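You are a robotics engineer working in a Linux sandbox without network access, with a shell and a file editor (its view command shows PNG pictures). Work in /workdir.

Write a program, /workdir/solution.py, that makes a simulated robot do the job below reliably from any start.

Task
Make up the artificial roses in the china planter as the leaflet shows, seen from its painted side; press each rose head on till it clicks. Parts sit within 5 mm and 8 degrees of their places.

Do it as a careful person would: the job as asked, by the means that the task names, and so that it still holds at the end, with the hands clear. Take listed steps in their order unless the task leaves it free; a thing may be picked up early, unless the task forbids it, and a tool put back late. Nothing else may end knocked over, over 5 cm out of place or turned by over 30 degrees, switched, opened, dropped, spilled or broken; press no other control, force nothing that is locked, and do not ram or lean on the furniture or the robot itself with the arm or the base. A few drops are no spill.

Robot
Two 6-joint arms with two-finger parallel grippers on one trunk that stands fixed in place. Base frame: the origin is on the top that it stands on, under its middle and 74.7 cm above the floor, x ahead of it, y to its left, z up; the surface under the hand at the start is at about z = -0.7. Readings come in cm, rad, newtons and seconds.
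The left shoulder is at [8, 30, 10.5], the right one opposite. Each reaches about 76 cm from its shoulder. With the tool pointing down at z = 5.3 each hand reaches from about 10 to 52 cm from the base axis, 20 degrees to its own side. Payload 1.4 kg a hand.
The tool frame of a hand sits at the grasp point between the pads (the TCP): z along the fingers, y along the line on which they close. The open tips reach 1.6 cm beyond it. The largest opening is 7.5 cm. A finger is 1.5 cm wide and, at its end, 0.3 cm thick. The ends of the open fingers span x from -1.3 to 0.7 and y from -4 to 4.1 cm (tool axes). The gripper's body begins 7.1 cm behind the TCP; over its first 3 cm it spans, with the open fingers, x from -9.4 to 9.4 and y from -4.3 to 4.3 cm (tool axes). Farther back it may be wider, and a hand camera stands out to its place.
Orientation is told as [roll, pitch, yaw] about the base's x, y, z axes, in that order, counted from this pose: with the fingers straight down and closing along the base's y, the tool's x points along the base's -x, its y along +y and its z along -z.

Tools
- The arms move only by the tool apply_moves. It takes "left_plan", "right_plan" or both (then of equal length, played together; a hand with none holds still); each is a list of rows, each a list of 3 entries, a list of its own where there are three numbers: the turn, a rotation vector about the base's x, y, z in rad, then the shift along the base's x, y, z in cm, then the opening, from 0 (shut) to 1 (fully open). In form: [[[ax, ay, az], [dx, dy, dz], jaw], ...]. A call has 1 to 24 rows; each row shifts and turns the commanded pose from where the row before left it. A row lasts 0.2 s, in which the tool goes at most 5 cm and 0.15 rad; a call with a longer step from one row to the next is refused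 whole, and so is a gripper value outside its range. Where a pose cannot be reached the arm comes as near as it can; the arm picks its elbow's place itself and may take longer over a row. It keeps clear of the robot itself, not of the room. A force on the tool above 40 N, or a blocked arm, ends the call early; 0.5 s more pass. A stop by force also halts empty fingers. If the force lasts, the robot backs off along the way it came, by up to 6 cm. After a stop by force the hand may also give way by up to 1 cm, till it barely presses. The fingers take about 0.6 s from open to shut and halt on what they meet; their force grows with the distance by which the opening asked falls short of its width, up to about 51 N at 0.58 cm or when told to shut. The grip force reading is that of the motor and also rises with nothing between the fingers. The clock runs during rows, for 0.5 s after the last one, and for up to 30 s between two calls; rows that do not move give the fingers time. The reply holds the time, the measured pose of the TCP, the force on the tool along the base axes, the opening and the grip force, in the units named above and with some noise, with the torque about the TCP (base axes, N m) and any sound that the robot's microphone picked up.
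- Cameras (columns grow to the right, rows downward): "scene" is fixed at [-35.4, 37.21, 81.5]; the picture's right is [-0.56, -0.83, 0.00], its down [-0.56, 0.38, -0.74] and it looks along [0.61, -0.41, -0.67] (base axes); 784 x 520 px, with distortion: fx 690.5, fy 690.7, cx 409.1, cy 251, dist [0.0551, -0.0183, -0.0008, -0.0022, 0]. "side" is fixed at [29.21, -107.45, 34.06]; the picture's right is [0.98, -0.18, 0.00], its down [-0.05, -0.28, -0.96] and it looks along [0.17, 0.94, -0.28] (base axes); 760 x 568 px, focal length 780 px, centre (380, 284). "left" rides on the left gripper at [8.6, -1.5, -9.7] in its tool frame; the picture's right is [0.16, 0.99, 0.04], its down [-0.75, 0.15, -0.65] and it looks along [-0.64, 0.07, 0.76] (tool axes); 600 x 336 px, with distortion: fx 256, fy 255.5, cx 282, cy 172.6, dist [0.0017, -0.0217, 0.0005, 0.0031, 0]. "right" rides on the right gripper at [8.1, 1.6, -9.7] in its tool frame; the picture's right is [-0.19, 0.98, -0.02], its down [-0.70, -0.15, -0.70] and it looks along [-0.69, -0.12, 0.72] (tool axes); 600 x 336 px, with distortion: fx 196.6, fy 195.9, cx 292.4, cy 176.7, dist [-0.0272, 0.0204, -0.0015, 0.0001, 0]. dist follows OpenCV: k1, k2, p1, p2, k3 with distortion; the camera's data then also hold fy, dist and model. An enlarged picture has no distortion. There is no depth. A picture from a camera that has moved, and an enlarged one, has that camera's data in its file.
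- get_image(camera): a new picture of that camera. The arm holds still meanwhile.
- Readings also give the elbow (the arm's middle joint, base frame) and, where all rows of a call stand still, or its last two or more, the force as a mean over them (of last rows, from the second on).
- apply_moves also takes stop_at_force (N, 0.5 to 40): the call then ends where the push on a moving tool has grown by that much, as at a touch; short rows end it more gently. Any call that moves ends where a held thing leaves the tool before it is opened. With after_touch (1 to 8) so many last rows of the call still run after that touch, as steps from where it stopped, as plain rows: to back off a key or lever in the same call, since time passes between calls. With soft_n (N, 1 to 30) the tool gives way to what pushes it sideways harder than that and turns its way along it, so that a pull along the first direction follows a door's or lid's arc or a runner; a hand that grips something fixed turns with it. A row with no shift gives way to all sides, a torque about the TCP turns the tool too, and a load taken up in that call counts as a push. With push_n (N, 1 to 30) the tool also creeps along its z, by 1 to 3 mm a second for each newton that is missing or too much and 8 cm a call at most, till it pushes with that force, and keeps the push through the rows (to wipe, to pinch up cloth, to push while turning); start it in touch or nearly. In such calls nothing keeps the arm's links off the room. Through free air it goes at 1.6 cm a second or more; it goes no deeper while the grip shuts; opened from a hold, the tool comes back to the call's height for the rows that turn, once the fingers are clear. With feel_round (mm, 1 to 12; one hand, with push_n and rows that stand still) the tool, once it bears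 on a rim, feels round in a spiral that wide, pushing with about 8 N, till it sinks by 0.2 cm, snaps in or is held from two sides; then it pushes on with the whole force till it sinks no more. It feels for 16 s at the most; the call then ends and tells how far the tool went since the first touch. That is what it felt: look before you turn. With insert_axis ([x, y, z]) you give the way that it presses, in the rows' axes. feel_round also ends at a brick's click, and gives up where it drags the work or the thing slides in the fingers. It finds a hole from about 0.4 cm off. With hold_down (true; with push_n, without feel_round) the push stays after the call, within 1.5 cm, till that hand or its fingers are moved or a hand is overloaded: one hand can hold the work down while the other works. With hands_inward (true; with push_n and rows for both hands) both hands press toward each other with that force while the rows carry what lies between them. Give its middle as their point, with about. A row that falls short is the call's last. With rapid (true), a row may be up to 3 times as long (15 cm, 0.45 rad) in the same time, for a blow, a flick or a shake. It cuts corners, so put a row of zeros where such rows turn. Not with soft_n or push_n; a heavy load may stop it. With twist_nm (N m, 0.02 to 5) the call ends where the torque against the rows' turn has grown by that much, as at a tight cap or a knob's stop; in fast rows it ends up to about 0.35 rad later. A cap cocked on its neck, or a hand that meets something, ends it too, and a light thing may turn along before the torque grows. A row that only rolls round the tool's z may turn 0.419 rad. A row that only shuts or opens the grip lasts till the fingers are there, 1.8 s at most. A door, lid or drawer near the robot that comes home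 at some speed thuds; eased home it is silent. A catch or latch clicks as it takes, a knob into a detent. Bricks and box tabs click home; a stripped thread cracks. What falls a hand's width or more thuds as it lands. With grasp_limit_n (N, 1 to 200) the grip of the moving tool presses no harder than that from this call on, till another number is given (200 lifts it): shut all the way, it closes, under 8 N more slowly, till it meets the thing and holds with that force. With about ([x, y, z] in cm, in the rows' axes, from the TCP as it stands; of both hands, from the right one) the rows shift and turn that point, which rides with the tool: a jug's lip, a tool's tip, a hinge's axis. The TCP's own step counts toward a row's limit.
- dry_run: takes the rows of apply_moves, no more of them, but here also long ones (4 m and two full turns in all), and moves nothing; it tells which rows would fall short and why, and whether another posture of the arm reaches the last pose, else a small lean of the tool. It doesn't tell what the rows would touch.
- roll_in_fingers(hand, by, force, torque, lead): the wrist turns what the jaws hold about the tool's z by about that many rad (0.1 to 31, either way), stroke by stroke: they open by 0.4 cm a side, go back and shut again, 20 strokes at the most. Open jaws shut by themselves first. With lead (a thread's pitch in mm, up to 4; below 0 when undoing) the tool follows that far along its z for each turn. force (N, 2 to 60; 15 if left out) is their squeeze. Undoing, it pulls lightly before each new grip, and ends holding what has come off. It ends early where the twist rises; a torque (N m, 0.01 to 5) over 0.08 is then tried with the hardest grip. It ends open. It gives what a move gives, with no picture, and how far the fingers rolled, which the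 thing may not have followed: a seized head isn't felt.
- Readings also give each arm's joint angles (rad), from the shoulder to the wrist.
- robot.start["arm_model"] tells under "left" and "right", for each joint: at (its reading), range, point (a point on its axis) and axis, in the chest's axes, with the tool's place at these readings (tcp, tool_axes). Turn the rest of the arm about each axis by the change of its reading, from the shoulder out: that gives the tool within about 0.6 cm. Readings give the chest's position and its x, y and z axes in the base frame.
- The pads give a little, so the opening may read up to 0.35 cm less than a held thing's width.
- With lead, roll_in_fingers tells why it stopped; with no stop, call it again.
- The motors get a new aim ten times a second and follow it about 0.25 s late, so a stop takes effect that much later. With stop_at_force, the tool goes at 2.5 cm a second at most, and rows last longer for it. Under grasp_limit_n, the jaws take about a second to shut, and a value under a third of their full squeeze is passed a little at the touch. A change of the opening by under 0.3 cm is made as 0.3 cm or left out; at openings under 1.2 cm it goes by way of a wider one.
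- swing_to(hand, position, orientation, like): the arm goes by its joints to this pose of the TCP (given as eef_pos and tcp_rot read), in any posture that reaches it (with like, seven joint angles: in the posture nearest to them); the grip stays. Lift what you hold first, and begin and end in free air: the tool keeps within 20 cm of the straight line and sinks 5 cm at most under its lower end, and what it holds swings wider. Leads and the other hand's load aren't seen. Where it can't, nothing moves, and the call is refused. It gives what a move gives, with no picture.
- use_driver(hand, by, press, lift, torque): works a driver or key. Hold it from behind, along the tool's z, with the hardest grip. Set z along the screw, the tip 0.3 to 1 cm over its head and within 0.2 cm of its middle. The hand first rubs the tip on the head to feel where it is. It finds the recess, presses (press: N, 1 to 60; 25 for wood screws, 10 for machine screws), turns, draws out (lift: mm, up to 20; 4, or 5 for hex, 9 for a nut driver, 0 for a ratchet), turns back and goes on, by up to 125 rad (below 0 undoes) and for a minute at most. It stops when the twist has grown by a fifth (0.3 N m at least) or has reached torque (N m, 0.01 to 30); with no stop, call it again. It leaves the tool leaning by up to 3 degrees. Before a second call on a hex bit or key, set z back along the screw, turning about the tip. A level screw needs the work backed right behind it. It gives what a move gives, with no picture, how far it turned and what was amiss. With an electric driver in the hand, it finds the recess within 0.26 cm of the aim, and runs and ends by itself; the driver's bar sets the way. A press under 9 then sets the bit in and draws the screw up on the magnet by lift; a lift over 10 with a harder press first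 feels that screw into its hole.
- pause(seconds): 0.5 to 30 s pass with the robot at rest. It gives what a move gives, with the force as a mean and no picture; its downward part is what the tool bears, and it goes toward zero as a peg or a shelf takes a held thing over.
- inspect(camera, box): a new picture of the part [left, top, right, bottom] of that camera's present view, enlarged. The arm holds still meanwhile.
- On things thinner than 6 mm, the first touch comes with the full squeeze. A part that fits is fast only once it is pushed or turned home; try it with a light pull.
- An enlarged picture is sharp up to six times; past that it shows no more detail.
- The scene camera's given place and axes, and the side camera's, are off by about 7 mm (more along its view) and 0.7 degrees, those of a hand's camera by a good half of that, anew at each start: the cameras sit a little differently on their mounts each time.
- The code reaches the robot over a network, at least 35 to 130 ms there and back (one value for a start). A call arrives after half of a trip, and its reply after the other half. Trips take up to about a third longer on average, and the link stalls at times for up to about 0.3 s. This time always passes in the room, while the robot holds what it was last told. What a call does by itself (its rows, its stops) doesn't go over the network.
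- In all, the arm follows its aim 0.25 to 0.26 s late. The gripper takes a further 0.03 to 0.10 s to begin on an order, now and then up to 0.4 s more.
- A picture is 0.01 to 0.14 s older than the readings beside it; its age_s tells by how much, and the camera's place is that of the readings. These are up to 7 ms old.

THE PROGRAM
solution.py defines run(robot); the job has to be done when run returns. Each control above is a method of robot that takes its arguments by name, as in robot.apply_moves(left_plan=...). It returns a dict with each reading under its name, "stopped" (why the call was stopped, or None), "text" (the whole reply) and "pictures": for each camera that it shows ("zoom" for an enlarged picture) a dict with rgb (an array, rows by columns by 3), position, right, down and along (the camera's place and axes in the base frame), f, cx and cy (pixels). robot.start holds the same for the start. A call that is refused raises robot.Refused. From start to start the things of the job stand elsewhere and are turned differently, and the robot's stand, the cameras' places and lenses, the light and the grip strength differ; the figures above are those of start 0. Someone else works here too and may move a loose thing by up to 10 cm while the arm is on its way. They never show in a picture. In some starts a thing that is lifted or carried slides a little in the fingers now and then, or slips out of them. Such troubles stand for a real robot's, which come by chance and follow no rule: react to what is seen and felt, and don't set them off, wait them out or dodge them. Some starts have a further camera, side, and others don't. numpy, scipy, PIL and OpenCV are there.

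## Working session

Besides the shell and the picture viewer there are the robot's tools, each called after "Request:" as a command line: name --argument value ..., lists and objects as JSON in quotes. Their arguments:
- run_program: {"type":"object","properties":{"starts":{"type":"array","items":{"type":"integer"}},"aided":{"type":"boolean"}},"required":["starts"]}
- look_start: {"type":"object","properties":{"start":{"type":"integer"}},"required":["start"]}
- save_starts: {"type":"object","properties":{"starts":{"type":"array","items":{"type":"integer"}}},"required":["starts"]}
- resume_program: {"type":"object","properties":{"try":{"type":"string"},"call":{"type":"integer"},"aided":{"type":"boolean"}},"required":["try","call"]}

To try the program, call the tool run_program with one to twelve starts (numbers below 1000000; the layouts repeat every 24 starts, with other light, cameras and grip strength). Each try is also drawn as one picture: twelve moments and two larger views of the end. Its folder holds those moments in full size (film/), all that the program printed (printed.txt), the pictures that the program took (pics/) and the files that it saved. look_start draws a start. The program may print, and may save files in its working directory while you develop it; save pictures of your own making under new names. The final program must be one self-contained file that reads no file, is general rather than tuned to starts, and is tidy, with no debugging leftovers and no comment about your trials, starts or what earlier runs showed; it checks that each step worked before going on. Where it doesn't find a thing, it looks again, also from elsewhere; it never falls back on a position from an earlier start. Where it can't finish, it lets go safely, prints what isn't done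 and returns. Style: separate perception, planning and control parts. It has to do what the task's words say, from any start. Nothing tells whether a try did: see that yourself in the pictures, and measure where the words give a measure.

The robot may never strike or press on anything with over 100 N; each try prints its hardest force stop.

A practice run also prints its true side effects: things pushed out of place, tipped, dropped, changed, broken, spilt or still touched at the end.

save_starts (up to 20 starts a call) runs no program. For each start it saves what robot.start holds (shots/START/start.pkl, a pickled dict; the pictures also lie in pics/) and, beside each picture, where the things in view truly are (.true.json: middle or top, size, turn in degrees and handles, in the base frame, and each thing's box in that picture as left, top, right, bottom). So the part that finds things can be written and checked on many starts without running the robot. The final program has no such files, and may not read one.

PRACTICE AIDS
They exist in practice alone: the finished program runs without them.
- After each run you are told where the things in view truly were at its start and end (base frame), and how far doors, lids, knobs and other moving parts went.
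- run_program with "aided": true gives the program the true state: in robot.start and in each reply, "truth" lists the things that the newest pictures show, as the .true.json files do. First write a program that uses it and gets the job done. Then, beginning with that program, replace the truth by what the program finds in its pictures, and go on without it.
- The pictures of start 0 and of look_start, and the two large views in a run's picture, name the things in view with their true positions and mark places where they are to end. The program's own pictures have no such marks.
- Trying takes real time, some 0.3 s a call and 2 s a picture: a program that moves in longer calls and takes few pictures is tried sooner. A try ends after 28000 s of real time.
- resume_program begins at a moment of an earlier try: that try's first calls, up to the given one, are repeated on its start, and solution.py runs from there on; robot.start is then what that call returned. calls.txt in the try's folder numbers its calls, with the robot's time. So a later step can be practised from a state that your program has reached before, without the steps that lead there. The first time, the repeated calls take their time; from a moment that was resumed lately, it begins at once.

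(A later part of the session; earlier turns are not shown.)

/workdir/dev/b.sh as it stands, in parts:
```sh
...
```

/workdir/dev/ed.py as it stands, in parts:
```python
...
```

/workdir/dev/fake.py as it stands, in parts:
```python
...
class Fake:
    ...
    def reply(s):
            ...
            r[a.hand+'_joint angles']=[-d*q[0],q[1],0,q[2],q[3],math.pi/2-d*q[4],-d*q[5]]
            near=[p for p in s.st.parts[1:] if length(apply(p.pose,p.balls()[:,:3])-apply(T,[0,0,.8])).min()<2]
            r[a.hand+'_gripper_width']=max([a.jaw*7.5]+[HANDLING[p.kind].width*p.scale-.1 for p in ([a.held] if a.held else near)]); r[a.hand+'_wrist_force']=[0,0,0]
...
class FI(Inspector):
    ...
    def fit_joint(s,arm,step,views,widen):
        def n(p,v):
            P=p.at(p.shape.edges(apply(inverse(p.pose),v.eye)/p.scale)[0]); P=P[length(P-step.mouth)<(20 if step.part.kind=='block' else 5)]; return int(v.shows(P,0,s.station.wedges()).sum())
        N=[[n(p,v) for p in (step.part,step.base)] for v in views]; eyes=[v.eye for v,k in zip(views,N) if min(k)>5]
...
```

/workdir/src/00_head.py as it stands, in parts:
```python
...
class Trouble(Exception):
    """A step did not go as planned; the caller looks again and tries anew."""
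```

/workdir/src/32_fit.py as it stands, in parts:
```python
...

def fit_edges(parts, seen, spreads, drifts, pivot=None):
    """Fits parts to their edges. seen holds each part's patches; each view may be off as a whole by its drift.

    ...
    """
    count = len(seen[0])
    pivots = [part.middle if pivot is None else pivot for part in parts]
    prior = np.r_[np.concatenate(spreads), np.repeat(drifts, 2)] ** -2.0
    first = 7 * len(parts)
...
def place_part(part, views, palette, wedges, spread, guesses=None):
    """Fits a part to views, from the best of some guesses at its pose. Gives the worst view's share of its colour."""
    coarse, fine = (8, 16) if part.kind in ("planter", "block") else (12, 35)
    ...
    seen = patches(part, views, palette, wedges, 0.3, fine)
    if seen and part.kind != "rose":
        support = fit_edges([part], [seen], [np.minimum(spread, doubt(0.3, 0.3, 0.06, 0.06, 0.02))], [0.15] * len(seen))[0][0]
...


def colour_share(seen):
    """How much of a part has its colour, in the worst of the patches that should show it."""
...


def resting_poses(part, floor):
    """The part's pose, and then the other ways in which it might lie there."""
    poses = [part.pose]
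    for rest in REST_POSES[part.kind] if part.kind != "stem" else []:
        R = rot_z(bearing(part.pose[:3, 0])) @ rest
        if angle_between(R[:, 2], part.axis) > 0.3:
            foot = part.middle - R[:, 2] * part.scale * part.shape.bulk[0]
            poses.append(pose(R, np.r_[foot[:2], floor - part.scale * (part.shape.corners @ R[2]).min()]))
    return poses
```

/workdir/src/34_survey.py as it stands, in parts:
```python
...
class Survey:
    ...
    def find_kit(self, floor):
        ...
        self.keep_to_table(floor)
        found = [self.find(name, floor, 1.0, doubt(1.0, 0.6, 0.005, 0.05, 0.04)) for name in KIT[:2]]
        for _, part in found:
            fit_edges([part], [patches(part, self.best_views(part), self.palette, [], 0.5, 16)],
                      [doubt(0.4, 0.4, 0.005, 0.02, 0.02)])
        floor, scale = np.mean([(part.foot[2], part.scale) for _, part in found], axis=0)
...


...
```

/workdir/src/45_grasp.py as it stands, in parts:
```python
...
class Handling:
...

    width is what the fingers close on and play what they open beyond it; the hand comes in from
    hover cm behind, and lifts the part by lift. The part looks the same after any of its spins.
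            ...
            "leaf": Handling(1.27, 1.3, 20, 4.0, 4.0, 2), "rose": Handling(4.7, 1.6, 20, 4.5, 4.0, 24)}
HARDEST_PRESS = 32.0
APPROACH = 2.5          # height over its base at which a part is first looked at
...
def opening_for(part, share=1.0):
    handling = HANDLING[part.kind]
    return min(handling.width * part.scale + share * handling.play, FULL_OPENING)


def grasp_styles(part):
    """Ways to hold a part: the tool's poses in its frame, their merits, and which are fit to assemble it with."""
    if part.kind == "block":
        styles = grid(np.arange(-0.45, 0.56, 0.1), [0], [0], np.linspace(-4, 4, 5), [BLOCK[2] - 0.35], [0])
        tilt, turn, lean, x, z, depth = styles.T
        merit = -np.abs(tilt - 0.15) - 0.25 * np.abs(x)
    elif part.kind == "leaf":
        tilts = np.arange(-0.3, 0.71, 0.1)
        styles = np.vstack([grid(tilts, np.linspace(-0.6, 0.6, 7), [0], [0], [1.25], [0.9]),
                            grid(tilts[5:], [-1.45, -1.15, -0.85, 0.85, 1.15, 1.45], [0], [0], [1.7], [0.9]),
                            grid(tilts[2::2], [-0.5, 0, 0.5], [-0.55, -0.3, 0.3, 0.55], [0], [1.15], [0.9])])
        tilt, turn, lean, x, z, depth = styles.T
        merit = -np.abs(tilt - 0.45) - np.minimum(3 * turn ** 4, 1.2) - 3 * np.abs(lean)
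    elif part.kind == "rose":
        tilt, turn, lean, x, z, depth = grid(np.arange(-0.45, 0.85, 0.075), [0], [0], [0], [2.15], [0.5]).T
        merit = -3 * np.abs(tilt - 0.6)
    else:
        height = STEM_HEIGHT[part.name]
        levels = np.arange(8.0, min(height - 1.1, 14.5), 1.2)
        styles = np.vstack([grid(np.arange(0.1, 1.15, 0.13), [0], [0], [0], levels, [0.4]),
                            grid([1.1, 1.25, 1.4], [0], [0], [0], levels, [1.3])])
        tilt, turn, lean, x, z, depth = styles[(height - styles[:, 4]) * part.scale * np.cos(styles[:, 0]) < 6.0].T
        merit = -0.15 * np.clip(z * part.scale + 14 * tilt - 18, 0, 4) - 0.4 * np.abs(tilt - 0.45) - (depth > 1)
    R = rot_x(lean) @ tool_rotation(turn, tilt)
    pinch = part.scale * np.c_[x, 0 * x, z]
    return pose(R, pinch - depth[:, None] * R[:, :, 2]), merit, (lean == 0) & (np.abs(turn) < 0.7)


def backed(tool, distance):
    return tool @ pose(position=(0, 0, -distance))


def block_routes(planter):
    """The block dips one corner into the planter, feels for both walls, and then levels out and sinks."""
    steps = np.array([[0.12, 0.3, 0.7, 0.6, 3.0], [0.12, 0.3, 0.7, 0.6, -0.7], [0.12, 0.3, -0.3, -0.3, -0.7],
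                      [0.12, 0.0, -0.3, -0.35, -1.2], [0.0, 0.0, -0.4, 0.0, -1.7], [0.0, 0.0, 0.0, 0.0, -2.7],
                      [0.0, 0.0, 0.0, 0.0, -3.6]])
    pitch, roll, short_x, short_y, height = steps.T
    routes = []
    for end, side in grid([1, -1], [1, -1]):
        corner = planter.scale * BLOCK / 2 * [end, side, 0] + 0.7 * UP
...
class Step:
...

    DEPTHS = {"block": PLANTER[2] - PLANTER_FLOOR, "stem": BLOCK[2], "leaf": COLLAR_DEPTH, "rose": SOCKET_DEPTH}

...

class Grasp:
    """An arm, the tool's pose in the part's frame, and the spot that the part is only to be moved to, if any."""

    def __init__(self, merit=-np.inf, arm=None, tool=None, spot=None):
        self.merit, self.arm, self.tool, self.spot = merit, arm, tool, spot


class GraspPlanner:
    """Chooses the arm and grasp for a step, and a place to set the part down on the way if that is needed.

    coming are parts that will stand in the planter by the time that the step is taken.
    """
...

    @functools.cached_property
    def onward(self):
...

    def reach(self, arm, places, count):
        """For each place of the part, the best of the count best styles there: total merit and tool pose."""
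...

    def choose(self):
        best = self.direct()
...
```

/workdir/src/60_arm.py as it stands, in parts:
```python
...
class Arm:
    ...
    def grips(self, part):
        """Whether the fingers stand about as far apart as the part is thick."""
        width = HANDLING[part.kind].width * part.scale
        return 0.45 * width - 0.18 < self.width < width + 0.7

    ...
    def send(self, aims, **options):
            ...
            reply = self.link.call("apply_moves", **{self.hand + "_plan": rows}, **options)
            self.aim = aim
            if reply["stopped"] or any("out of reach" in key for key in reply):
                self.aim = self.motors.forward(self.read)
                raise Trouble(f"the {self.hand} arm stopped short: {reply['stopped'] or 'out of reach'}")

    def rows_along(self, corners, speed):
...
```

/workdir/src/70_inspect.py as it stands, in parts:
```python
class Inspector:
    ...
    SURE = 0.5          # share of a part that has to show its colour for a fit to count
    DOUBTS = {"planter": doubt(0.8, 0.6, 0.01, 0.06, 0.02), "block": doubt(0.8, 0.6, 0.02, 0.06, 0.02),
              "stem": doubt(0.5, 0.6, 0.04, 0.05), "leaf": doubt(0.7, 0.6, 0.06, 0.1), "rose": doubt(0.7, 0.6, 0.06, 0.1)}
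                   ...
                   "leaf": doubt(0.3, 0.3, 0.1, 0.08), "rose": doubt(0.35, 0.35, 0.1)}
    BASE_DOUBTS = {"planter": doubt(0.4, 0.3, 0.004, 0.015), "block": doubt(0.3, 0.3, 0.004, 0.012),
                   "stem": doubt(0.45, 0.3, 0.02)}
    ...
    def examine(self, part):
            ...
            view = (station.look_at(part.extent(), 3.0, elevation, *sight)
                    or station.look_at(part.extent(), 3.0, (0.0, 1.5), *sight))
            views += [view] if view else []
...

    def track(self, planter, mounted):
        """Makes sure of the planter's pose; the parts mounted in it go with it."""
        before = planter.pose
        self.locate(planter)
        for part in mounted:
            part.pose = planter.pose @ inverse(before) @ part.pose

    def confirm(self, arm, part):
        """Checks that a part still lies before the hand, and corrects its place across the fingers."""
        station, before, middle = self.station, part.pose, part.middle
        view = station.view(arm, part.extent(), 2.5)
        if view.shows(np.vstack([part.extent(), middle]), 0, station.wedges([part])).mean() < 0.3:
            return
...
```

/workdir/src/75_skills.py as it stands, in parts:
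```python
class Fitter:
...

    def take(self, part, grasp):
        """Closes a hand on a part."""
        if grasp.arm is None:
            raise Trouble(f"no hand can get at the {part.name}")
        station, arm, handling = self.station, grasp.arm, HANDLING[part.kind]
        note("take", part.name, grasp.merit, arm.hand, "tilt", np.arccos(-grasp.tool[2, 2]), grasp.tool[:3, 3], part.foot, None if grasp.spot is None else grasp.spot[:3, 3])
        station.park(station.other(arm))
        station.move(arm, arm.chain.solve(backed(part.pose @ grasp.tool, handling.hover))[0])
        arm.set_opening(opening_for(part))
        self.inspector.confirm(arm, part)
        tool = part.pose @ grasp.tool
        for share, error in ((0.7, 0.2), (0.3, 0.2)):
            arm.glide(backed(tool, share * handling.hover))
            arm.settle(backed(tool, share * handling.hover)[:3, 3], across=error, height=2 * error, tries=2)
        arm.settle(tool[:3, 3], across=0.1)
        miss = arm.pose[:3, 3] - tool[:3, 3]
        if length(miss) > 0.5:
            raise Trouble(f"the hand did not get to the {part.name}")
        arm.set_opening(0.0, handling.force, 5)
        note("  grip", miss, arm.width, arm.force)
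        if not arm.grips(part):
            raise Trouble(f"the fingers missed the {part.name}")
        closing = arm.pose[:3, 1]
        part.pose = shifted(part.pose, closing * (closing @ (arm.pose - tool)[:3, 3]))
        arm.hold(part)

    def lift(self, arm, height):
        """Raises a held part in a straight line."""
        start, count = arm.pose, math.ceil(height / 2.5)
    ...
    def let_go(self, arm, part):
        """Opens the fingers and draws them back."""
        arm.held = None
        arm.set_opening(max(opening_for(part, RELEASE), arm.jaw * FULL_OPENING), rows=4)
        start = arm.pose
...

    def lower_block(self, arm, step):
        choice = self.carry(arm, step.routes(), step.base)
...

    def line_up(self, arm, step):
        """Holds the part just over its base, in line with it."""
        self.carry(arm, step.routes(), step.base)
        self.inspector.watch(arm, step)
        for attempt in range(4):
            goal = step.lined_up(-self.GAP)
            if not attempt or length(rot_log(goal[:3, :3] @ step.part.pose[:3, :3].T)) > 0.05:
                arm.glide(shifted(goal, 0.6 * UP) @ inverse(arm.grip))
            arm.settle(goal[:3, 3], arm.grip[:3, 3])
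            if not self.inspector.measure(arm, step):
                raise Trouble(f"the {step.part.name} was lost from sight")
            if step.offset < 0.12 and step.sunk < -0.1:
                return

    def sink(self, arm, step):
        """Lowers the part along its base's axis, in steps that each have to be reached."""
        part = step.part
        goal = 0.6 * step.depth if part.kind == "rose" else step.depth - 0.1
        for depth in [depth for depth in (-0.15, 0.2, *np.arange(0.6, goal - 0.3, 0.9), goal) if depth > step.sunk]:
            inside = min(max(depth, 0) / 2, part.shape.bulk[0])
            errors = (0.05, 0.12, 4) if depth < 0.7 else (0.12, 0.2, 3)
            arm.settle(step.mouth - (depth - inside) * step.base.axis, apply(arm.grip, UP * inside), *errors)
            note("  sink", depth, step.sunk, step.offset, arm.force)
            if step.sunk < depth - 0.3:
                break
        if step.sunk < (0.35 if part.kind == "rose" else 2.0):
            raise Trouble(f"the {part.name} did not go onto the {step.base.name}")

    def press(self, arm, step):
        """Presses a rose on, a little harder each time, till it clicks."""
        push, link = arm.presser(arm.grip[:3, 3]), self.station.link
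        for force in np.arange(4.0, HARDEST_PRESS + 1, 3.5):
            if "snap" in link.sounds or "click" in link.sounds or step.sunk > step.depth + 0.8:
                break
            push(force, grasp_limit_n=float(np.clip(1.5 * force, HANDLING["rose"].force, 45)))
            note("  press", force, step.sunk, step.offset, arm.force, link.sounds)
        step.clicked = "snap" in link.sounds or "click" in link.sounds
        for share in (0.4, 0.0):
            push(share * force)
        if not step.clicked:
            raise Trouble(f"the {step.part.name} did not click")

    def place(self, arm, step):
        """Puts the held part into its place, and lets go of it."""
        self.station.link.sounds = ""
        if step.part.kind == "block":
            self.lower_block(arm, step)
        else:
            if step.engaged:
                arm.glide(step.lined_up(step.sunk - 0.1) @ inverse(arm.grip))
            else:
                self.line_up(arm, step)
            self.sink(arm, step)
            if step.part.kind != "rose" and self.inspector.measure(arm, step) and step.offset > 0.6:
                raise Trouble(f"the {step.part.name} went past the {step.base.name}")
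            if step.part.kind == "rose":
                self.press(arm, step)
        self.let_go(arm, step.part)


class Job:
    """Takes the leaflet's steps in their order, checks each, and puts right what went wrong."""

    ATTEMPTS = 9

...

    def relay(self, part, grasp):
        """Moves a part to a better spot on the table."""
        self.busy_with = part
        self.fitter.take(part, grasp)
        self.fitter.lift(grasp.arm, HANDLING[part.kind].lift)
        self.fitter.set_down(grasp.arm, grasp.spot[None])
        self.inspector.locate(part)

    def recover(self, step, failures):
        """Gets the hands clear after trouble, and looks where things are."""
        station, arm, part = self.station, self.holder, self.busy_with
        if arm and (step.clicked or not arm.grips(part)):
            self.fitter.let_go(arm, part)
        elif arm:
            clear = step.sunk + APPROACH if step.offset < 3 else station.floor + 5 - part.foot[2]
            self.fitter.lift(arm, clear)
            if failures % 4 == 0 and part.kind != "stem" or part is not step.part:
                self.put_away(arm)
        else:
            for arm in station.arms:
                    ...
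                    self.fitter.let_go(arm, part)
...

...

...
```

```bash
cd /workdir; cp -r src src_bak2; python3 - <<'E'
exec(open('dev/ed.py').read())
sub('00','''the caller looks again and tries anew."""
''','''the caller looks again and tries anew."""


class Dropped(Trouble):
    """A part has slipped out of the fingers."""
''')
sub('32','def fit_edges(parts, seen, spreads, drifts, pivot=None):','def fit_edges(parts, seen, spreads, drifts=0.15, pivot=None):')
sub('32','''    count = len(seen[0])
''','''    count = len(seen[0])
    drifts = np.full(count, drifts)
''')
between('32','''    if seen and part.kind != "rose":''','def colour_share','''    support = [1.0]
    if seen and part.kind != "rose":
        support = fit_edges([part], [seen], [np.minimum(spread, doubt(0.3, 0.3, 0.06, 0.06, 0.02))])[0][0]
    note("  place", part.name, np.array([r[0] for r in results]), support, colour_share(seen), part.foot, part.axis)
    return min(colour_share(seen), max(support) - 0.08)


''')
sub('32','''Gives the worst view's share of its colour."""''','''Gives the share of it that is borne out."""''')
between('32','def resting_poses',None,'''def resting_poses(part, floor):
    """The part's pose, and then the other ways in which it might lie there."""
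    poses = [part.pose]
    if part.kind == "stem":
        return [part.pose, part.pose, turned(part.pose, rot_z(math.pi), part.middle)]
    for rest in REST_POSES[part.kind]:
        R = rot_z(bearing(part.pose[:3, 0])) @ rest
        if angle_between(R[:, 2], part.axis) > 0.3:
            foot = part.middle - R[:, 2] * part.scale * part.shape.bulk[0]
            poses.append(pose(R, np.r_[foot[:2], floor - part.scale * (part.shape.corners @ R[2]).min()]))
    return poses
''')
# planning
between('45','    width is what the fingers close on','HARDEST_PRESS','''    width is the most that the fingers close on, least the least, and play what they open beyond it. The hand
    comes in from hover cm behind, and lifts the part by lift. The part looks the same after any of its spins.
    """

    def __init__(self, width, least, play, force, hover, lift, spins):
        self.width, self.least, self.play = width, least, play
        self.force, self.hover, self.lift = force, hover, lift
        self.spins = pose(rot_z(np.linspace(0, 2 * math.pi, spins, endpoint=False)))


HANDLING = {"block": Handling(5.1, 4.0, 2.0, 40, 4.5, 4.0, 2), "stem": Handling(0.66, 0.12, 1.9, 20, 6.0, 4.5, 24),
            "leaf": Handling(1.27, 0.4, 1.3, 14, 4.0, 4.0, 2), "rose": Handling(4.7, 0.6, 1.6, 20, 4.5, 4.0, 24)}
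''')
between('45','def grasp_styles','def backed','''def grasp_styles(part):
    """Ways to hold a part: the tool's poses in its frame, their merits, and which are fit to assemble it with."""
    if part.kind == "block":
        styles = grid(np.arange(-0.45, 0.56, 0.1), [0], [0], np.linspace(-4, 4, 5), [BLOCK[2] - 0.35], [0])
        tilt, turn, lean, x, z, depth = styles.T
        merit = -np.abs(tilt - 0.15) - 0.25 * np.abs(x)
    elif part.kind == "leaf":
        tilts = np.arange(-0.3, 0.71, 0.1)
        styles = np.vstack([grid(tilts, np.linspace(-0.6, 0.6, 7), [0], [0], [1.25], [0.9]),
                            grid(tilts[5:], [-1.45, -1.15, -0.85, 0.85, 1.15, 1.45], [0], [0], [1.7], [0.9]),
                            grid(tilts[2::2], [-0.5, 0, 0.5], [-0.55, -0.3, 0.3, 0.55], [0], [1.15], [0.9])])
        tilt, turn, lean, x, z, depth = styles.T
        merit = -np.abs(tilt - 0.45) - np.minimum(3 * turn ** 4, 1.2) - 3 * np.abs(lean)
    elif part.kind == "rose":
        styles = grid(np.arange(-0.45, 0.85, 0.075), [0], [0], [0], [2.15], [0.5])
        tilt, turn, lean, x, z, depth = styles.T
        merit = -3 * np.abs(tilt - 0.6)
    else:
        height = STEM_HEIGHT[part.name]
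        levels = np.arange(8.0, min(height - 1.1, 14.5), 1.2)
        styles = np.vstack([grid(np.arange(0.1, 1.15, 0.13), [0], [0], [0], levels, [0.4]),
                            grid([1.1, 1.25, 1.4], [0], [0], [0], levels, [1.3])])
        styles = styles[(height - styles[:, 4]) * part.scale * np.cos(styles[:, 0]) < 6.0]
        tilt, turn, lean, x, z, depth = styles.T
        merit = -0.15 * np.clip(z * part.scale + 14 * tilt - 18, 0, 4) - 0.4 * np.abs(tilt - 0.45) - (depth > 1)
    return styled_tools(part, styles), merit, (lean == 0) & (np.abs(turn) < 0.7)


def passing_styles(part):
    """The tool's poses for a hand that holds a part out by its foot, and for the hand that takes it over."""
    if part.kind == "stem":
        level = STEM_HEIGHT[part.name] / 2 + 3.5
        styles = (grid(np.arange(1.1, 2.2, 0.2), [0], [0], [0], [1.5, 3.0], [1.3]),
                  grid([0.3, 0.5, 0.7], [0], [0], [0], [level], [0.4]))
    else:
        foot, head, depth = (0.05, 1.6, 0.9) if part.kind == "leaf" else (0.3, 2.15, 0.5)
        styles = (grid(np.arange(-0.3, 0.7, 0.15), [0], [math.pi], [0], [foot], [0.9]),
                  grid([0.3, 0.45, 0.6], [0], [0], [0], [head], [depth]))
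    return [styled_tools(part, each) for each in styles]


def styled_tools(part, styles):
    """Tool poses from rows of tilt, turn, lean, the pinched point's x and z, and its depth beyond the TCP."""
    tilt, turn, lean, x, z, depth = styles.T
    R = rot_x(lean) @ tool_rotation(turn, tilt)
    return pose(R, part.scale * np.c_[x, 0 * x, z] - depth[:, None] * R[:, :, 2])


''')
sub('45','"leaf": COLLAR_DEPTH, "rose": SOCKET_DEPTH}','"leaf": COLLAR_DEPTH + 0.15,\n              "rose": SOCKET_DEPTH}')
between('45','class Grasp:','class GraspPlanner','''class Grasp:
    """An arm and the tool's pose in the part's frame.

    With a spot, the part is only to be moved there; a taker is the grasp that takes it over at that spot.
    """

    def __init__(self, merit=-np.inf, arm=None, tool=None, spot=None, taker=None):
        self.merit, self.arm, self.tool, self.spot, self.taker = merit, arm, tool, spot, taker


''')
between('45','    @functools.cached_property','    def reach(','''    def placing(self, arm, grips):
        """The merit of each grip for putting the part in its place."""
        step, routes = self.step, self.step.routes()
        if self.coming:
            routes = step.preview().pose @ inverse(step.seat) @ routes
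        space = self.station.space(arm, opening_for(self.part, RELEASE), [self.part, step.base], True,
                                   [part for part in self.coming if length((part.foot - routes[0, -1, :3, 3])[:2]) > 1])
        return place_comfort(space, self.part, routes @ grips[:, None, None]).max(1)

    @functools.cached_property
    def onward(self):
        """For each arm, the merit of each style of grasp for assembling the part."""
        merits = {arm: np.where(self.proper, self.merit, -np.inf) for arm in self.station.arms}
        for arm, merit in merits.items():
            merit[self.proper] += self.placing(arm, self.grips[self.proper])
        return merits

''')
between('45','    def choose(self):',None,'''    def handover(self, giver):
        """The best grasp for holding the part out to the other hand, which can then turn it upright."""
        part, taker = self.part, self.station.other(giver)
        gives, takes = passing_styles(part)
        gives = (self.spins @ gives[:, None]).reshape(-1, 4, 4)
        picks = pick_comfort(self.now[giver], part, part.pose @ gives)
        give, spins = gives[picks.argmax()], self.spins[::max(len(self.spins) // 6, 1)]
        onward = np.repeat(np.maximum(self.placing(taker, takes), CRAMPED), len(spins))
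        takes = (spins @ takes[:, None]).reshape(-1, 4, 4)
        spots = pose(Rotation.random(3000, RANDOM).as_matrix(), RANDOM.uniform([20, -15, 22], [45, 15, 36], (3000, 3)))
        offers = picks.max() + pick_comfort(self.now[giver], part, spots @ give)
        offers[self.now[giver].distance(spots[:, :3, 3]) < 2 * part.shape.bulk[0] + 7] -= 5
        order = np.argsort(-offers)[:400]
        totals = offers[order, None] + pick_comfort(self.now[taker], part, spots[order, None] @ takes) + onward
        best = Grasp()
        for k in np.argsort(-totals.max(1))[:60]:
            spot, style = spots[order[k]], totals[k].argmax()
            giver.reserved = [giver.chain.solve(spot @ give)[0]]
            space = self.station.space(taker, opening_for(part), [part], True)
            merit = offers[order[k]] + onward[style] + pick_comfort(space, part, (spot @ takes[style])[None])[0]
            if merit > best.merit:
                best = Grasp(merit, giver, give, spot, Grasp(onward[style], taker, takes[style]))
        giver.reserved = []
        return best

    def choose(self):
        grasps = [self.direct()]
        if not self.step.engaged:
            if grasps[0].merit < -2.3 and self.part.kind != "stem":
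                grasps.append(self.detour())
            if all(grasp.merit < CRAMPED for grasp in grasps) and self.part.kind != "block":
                grasps += map(self.handover, self.station.arms)
        return max(grasps, key=lambda grasp: grasp.merit)
''')
# arm
sub('60','''        width = HANDLING[part.kind].width * part.scale
        return 0.45 * width - 0.18 < self.width < width + 0.7''','''        handling = HANDLING[part.kind]
        return handling.least < self.width < handling.width * part.scale + 0.7''')
sub('60','''            self.aim = aim
            if reply["stopped"] or any("out of reach" in key for key in reply):
                self.aim = self.motors.forward(self.read)
                raise Trouble(f"the {self.hand} arm stopped short: {reply['stopped'] or 'out of reach'}")
''','''            stopped = reply["stopped"] or "".join(key for key in reply if "out of reach" in key)
            self.aim = self.motors.forward(self.read) if stopped else aim
            for arm in self.link.arms:
                arm.check_hold(stopped)
            if stopped:
                raise Trouble(f"the {self.hand} arm stopped short: {stopped}")

    def check_hold(self, stopped):
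        part = self.held
        if part and ("left the tool" in stopped or not self.grips(part)):
            self.release()
            raise Dropped(f"the {part.name} slipped out of the fingers")
''')
sub('65','''            except Trouble as trouble:
                note("skipped", trouble)''','''            except Dropped:
                raise
            except Trouble as trouble:
                note("skipped", trouble)''')
# inspection
sub('70','"planter": doubt(0.8, 0.6, 0.01, 0.06, 0.02)','"planter": doubt(0.8, 0.6, 0.0, 0.06, 0.02)')
sub('70','"planter": doubt(0.4, 0.3, 0.004, 0.015)','"planter": doubt(0.4, 0.3, 0.0, 0.015)')
sub('34','doubt(1.0, 0.6, 0.005, 0.05, 0.04)','doubt(1.0, 0.6, 0.0, 0.05, 0.04)')
sub('34','doubt(0.4, 0.4, 0.005, 0.02, 0.02)','doubt(0.4, 0.4, 0.0, 0.02, 0.02)')
sub('70','(0.0, 1.5), *sight))','(-0.4, 1.5), *sight))')
between('70','    def track(','    def confirm','''    def track(self, planter, mounted):
        """Makes sure of the planter's pose; if it has moved, the parts mounted in it go with it."""
        before, corners = planter.pose, planter.extent()
        self.locate(planter)
        if planter.pose[:3, 0] @ before[:3, 0] < 0:
            planter.pose = planter.pose @ pose(rot_z(math.pi))
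        if length(planter.extent() - corners).max() < 0.8:
            planter.pose = before
        for part in mounted:
            part.pose = planter.pose @ inverse(before) @ part.pose

''')
# skills
between('75','    def take(self','    def lift(','''    def take(self, part, grasp):
        """Closes a hand on a part."""
        if not np.isfinite(grasp.merit):
            raise Trouble(f"no hand can get at the {part.name}")
        station, arm, handling = self.station, grasp.arm, HANDLING[part.kind]
        note("take", part.name, grasp.merit, arm.hand, "tilt", np.arccos(-grasp.tool[2, 2]), grasp.tool[:3, 3], part.foot, None if grasp.spot is None else grasp.spot[:3, 3])
        if not station.other(arm).held:
            station.park(station.other(arm))
        station.move(arm, arm.chain.solve(backed(part.pose @ grasp.tool, handling.hover))[0])
        arm.set_opening(opening_for(part))
        self.inspector.confirm(arm, part)
        tool = part.pose @ grasp.tool
        for share in (0.7, 0.3):
            arm.glide(backed(tool, share * handling.hover))
            arm.settle(backed(tool, share * handling.hover)[:3, 3], across=0.2, height=0.4, tries=2)
        arm.settle(tool[:3, 3], across=0.1)
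        miss = arm.pose[:3, 3] - tool[:3, 3]
        if length(miss) > 0.5:
            raise Trouble(f"the hand did not get to the {part.name}")
        arm.set_opening(0.0, handling.force, 5)
        note("  grip", miss, arm.width, arm.force)
        if not arm.grips(part):
            raise Trouble(f"the fingers missed the {part.name}")
        closing = arm.pose[:3, 1]
        part.pose = shifted(tool @ inverse(grasp.tool), closing * (closing @ (arm.pose - tool)[:3, 3]))
        arm.hold(part)

''')
sub('75','''        arm.held = None
        arm.set_opening(max(opening_for(part, RELEASE), arm.jaw * FULL_OPENING), rows=4)''','''        arm.release()
        arm.set_opening(max(min(opening_for(part, RELEASE), arm.width + 2.4), arm.jaw * FULL_OPENING), rows=4)''')
sub('75','''    def lower_block(''','''    def hand_over(self, grasp):
        """Holds a part out, and takes it with the other hand."""
        giver, part = grasp.arm, grasp.arm.held
        self.station.move(giver, giver.chain.solve(grasp.spot @ grasp.tool)[0])
        if self.inspector.examine(part):
            giver.hold(part)
        self.take(part, grasp.taker)
        self.let_go(giver, part)

    def lower_block(''')
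between('75','    def line_up(','    def press(','''    def line_up(self, arm, step):
        """Holds the part just over its base, in line with it."""
        for _ in range(4):
            goal = step.lined_up(-self.GAP)
            if length(goal[:3, 3] - step.part.foot) > 1 or length(rot_log((inverse(goal) @ step.part.pose)[:3, :3])) > 0.05:
                arm.glide(shifted(goal, 0.6 * UP) @ inverse(arm.grip))
            arm.settle(goal[:3, 3], arm.grip[:3, 3], 0.07)
            if not self.inspector.measure(arm, step):
                raise Trouble(f"the {step.part.name} was lost from sight")
            if step.offset < 0.15 and step.sunk < -0.1:
                return

    def enter(self, arm, step):
        """Tries the part's foot lightly on its base till it goes in, lining it up anew each time."""
        for _ in range(7):
            self.line_up(arm, step)
            foot, axis = arm.grip[:3, 3], step.base.axis
            arm.settle(step.mouth + 0.27 * axis, foot, 0.04, 0.12, 4)
            for depth in (0.3, 0.6):
                note("  enter", (step.part.foot - step.mouth + step.sunk * axis)[:2], step.sunk)
                arm.nudge(step.mouth - depth * axis - step.part.foot, foot)
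                if step.sunk < depth - 0.24:
                    break
            else:
                return
            note("  MISS", step.sunk, step.offset, arm.force)
            arm.nudge((step.sunk + self.GAP) * axis, foot)
        raise Trouble(f"the {step.part.name} did not find the {step.base.name}")

    def sink(self, arm, step):
        """Lowers a stem or a leaf along its base's axis, in steps that each have to be reached."""
        for depth in np.linspace(step.sunk, step.depth - 0.12, 2 + int(abs(step.depth - step.sunk)))[1:]:
            inside = min(depth / 2, step.part.shape.bulk[0])
            arm.settle(step.mouth - (depth - inside) * step.base.axis, apply(arm.grip, UP * inside), 0.12, 0.2, 3)
            note("  sink", depth, step.sunk, step.offset, arm.force)
            if step.sunk < depth - 0.3:
                break
        if step.sunk < 2.0:
            raise Trouble(f"the {step.part.name} stuck on the {step.base.name}")
        if self.inspector.measure(arm, step) and step.offset > 0.6:
            raise Trouble(f"the {step.part.name} went past the {step.base.name}")

    def straighten(self, arm, step):
        """Stands a stem upright in its hole, by the part that is on it."""
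        stem = step.base
        stem.pose = turned(stem.pose, rot_between(stem.axis, UP), stem.at(UP * BLOCK[2] / 2))
        arm.settle(step.mouth - step.sunk * UP, arm.grip[:3, 3], 0.08, 0.3, 3)
        note("  straight", step.offset, step.sunk, arm.force)

''')
between('75','    def place(self','class Job','''    def place(self, arm, step):
        """Puts the held part into its place, and lets go of it."""
        kind, self.station.link.sounds = step.part.kind, ""
        if kind == "block":
            self.lower_block(arm, step)
        elif step.engaged:
            arm.glide(step.lined_up(step.sunk - 0.1) @ inverse(arm.grip))
        else:
            self.carry(arm, step.routes(), step.base)
            self.inspector.watch(arm, step)
            self.enter(arm, step)
        if kind == "rose":
            self.straighten(arm, step)
            self.press(arm, step)
        elif kind != "block":
            self.sink(arm, step)
        if step.base.kind == "stem":
            self.straighten(arm, step)
        self.let_go(arm, step.part)


''')
between('75','    def relay(self','    def finish(','''    def relay(self, part, grasp):
        """Moves a part to a better spot on the table, or into the other hand. Gives the arm that can go on with it."""
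        self.busy_with = part
        self.fitter.take(part, grasp)
        self.fitter.lift(grasp.arm, HANDLING[part.kind].lift)
        if grasp.taker is None:
            self.fitter.set_down(grasp.arm, grasp.spot[None])
        else:
            self.fitter.hand_over(grasp)
            if grasp.taker.merit > -4:
                return grasp.taker.arm
            self.put_away(grasp.taker.arm)
        self.inspector.locate(part)
        return None

    def recover(self, step, failures):
        """Gets the hands clear after trouble, and looks where things are."""
        station, arm, part = self.station, self.holder, self.busy_with
        for free in station.free_arms:
            if station.space(free).clearance(free.joints)[0] < 0.5:
                self.fitter.let_go(free, part)
        if arm and step.clicked:
            self.fitter.let_go(arm, part)
        elif arm:
            self.fitter.lift(arm, step.sunk + APPROACH if step.offset < 3 else station.floor + 5 - part.foot[2])
            if failures % (4 if part.kind == "stem" else 2) == 0 or part is not step.part or part.axis[2] < 0.5:
                self.put_away(arm)
        if not self.holder:
            self.inspector.locate(part)
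        if failures % 2 == 0:
            self.inspector.track(step.planter, [each.part for each in self.steps if each.done])

    def put_away(self, arm):
        """Sets the held part down on a free spot, upside down if it is held by its foot."""
        part = arm.held
        spots, worth = GraspPlanner(self.station, next(step for step in self.steps if step.part is part)).free_spots(60)
        if arm.grip[2, 2] > 0.7:
            spots = spots @ pose(rot_x(math.pi), UP * part.scale * part.shape.corners[:, 2].max())
        self.fitter.set_down(arm, spots[np.argsort(-worth)[:40]])

''')
E
cat > /tmp/a.py <<'E'
exec(open('dev/fake.py').read().split("if __name__")[0])
_w=world
def world(n,f):
    st=_w(n,f); rng=np.random.default_rng(n)
    for kind in ('rose','leaf'):
        p=rng.choice([p for p in st.parts if p.kind==kind]); p.pose=p.pose@pose(rot_x(math.pi),UP*p.scale*p.shape.corners[:,2].max())
    p=rng.choice([p for p in st.parts if p.kind=='stem'])
    sp,_=GraspPlanner(st,Step(p,st.parts[1],st.parts[0])).free_spots(); p.pose=shifted(sp[0],-.65*UP)
    return st
for n in sys.argv[2:]: trial(int(n),sys.argv[1]=='v')
E
cp /tmp/a.py dev/fake2.py; sed -i 's/apply(inverse(p.pose),v.eye)\/p.scale/p.local(v.eye)/' dev/fake.py; (python3 dev/fake2.py q 0 1 2 3 > /tmp/o1 2>&1 & python3 dev/fake2.py q 4 5 6 7 > /tmp/o2 2>&1; wait; cat /tmp/o1 /tmp/o2 | cut -c1-330)
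```

```text
0 GAVE UP the fingers missed the white rose
Not done: the white rose is not in its place
Not done: the red rose is not in its place
Not done: the blue rose is not in its place
0 144 s calls 486 sim 918 takes 24 worst [(-16.48, 'rose'), (-16.46, 'rose'), (-16.42, 'rose')] ['TROUBLE the fingers missed the white rose']
1 81 s calls 389 sim 724 takes 16 worst [(-2.76, 'stem'), (-2.3, 'rose'), (-2.13, 'leaf')] []
2 88 s calls 422 sim 778 takes 18 worst [(-3.43, 'rose'), (-3.04, 'leaf'), (-2.75, 'stem')] []
3 73 s calls 446 sim 854 takes 19 worst [(-4.08, 'rose'), (-3.08, 'stem'), (-2.12, 'leaf')] ['TROUBLE the fingers missed the white rose']
no leaflet
4 86 s calls 431 sim 819 takes 18 worst [(-16.45, 'leaf'), (-15.0, 'leaf'), (-3.25, 'leaf')] []
5 GAVE UP the fingers missed the blue rose
Not done: the blue rose is not in its place
Not done: the yellow rose is not in its place
Not done: the pink rose is not in its place
5 138 s calls 435 sim 824 takes 22 worst [(-16.43, 'rose'), (-16.34, 'rose'), (-16.27, 'rose')] ['TROUBLE the fingers missed the blue rose']
6 GAVE UP the fingers missed the yellow rose
Not done: the yellow rose is not in its place
Not done: the pink rose is not in its place
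Not done: the white rose is not in its place
Not done: the blue rose is not in its place
Not done: the red rose is not in its place
6 140 s calls 429 sim 813 takes 23 worst [(-16.39, 'leaf'), (-15.0, 'leaf'), (-6.61, 'stem')] ['TROUBLE the fingers missed the yellow rose']
7 73 s calls 407 sim 757 takes 17 worst [(-3.47, 'stem'), (-3.1, 'rose'), (-2.77, 'leaf')] []
```

```bash
cd /workdir; sed -i 's/\[0,0,.8\])).min()<2\]/[0,0,.8])).min()<2.3]/' dev/fake.py; python3 - <<'E'
exec(open('dev/ed.py').read())
sub('45','self.placing(taker, takes), CRAMPED)','self.placing(taker, takes), -5.0)')
E
(python3 dev/fake2.py q 0 5 8 > /tmp/o1 2>&1 & python3 dev/fake2.py q 6 19 13 > /tmp/o2 2>&1; wait; cat /tmp/o1 /tmp/o2 | cut -c1-330); dev/b.sh
```

```text
0 GAVE UP the fingers missed the white rose
Not done: the white rose is not in its place
Not done: the red rose is not in its place
Not done: the blue rose is not in its place
0 139 s calls 486 sim 918 takes 24 worst [(-6.48, 'rose'), (-6.46, 'rose'), (-6.42, 'rose')] ['TROUBLE the fingers missed the white rose']
5 93 s calls 464 sim 863 takes 19 worst [(-6.27, 'rose'), (-5.0, 'rose'), (-4.96, 'stem')] []
8 51 s calls 438 sim 821 takes 19 worst [(-6.55, 'leaf'), (-5.4, 'leaf'), (-5.0, 'leaf')] []
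6 80 s calls 430 sim 801 takes 18 worst [(-6.57, 'leaf'), (-5.0, 'leaf'), (-2.98, 'stem')] []
19 84 s calls 435 sim 814 takes 18 worst [(-6.32, 'leaf'), (-5.0, 'leaf'), (-2.81, 'stem')] []
13 GAVE UP no hand can get at the long stem
Not done: the long stem is not in its place
Not done: the medium stem is not in its place
Not done: the medium stem is not in its place
Not done: the short stem is not in its place
Not done: the short stem is not in its place
Not done: the leaf is not in its place
Not done: the leaf is not in its place
Not done: the leaf is not in its place
Not done: the red rose is not in its place
Not done: the white rose is not in its place
Not done: the yellow rose is not in its place
Not done: the pink rose is not in its place
Not done: the blue rose is not in its place
13 55 s calls 72 sim 168 takes 2 worst [(-4.61, 'leaf'), (-0.51, 'block')] ['TROUBLE no hand can get at the long stem']
```

```bash
cd /workdir; cat > /tmp/a.py <<'E'
exec(open('dev/fake2.py').read().split("for n in sys")[0])
n=13; f=Fake(n); st=world(n,f); steps=plan_steps(st.parts,list(ROSE_COLOURS)); steps[0].part.pose=steps[0].seat
s=steps[1]; print(s.part.pose, st.parts[0].foot)
G=GraspPlanner(st,s); print([ (a.hand,G.onward[a].max()) for a in st.arms], G.direct().merit,[G.handover(a).merit for a in st.arms])
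for p in st.parts: print(p.name,p.middle,p.axis)
E
python3 /tmp/a.py
```

```text
[[ -0.    -0.85  -0.53  27.93]
 [  0.    -0.53   0.85 -44.97]
 [ -1.     0.     0.    -0.05]
 [  0.     0.     0.     1.  ]] [34.7 10.6 -0.4]
[('left', np.float64(-0.7042674945647454)), ('right', np.float64(-0.9001313074498921))] -inf [-inf, -inf]
planter [34.7 10.6  2.7] [0. 0. 1.]
block [34.7 10.6  4. ] [0. 0. 1.]
short stem [34.1  31.6   6.58] [0. 0. 1.]
short stem [32.   40.3   6.58] [0. 0. 1.]
medium stem [30.9 44.6  8.4] [0. 0. 1.]
medium stem [33.  35.9  8.4] [0. 0. 1.]
long stem [ 22.61 -36.51  -0.05] [-0.53  0.85  0.  ]
leaf [31.7  57.7   0.79] [0. 0. 1.]
leaf [37.6  35.    0.69] [0. 0. 1.]
leaf [18.3  40.7   1.53] [ 0.  0. -1.]
red rose [ 23.3 -21.8   1.5] [0. 0. 1.]
pink rose [ 52.4 -32.    1.5] [0. 0. 1.]
yellow rose [ 42.3 -40.    1.5] [0. 0. 1.]
blue rose [55.5 -8.   1.5] [0. 0. 1.]
white rose [ 36.3 -14.    2.5] [-0. -0. -1.]
```

```bash
cd /workdir; python3 - <<'E'
exec(open('dev/ed.py').read())
sub('45','grid(np.arange(1.1, 2.2, 0.2), [0]','grid(np.outer([1, -1], np.arange(1.1, 2.2, 0.2)).ravel(), [0]')
E
python3 /tmp/a.py | sed -n 5p; sed -i 's/\[0,0,.8\])).min()<2.3\]/[0,0,.8])).min()<(3 if p.kind=="rose" else 2)]/' dev/fake.py; dev/b.sh
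```

```text
[('left', np.float64(-0.7042674945647454)), ('right', np.float64(-0.9001313074498921))] -inf [-inf, np.float64(-1.671965416747069)]
```

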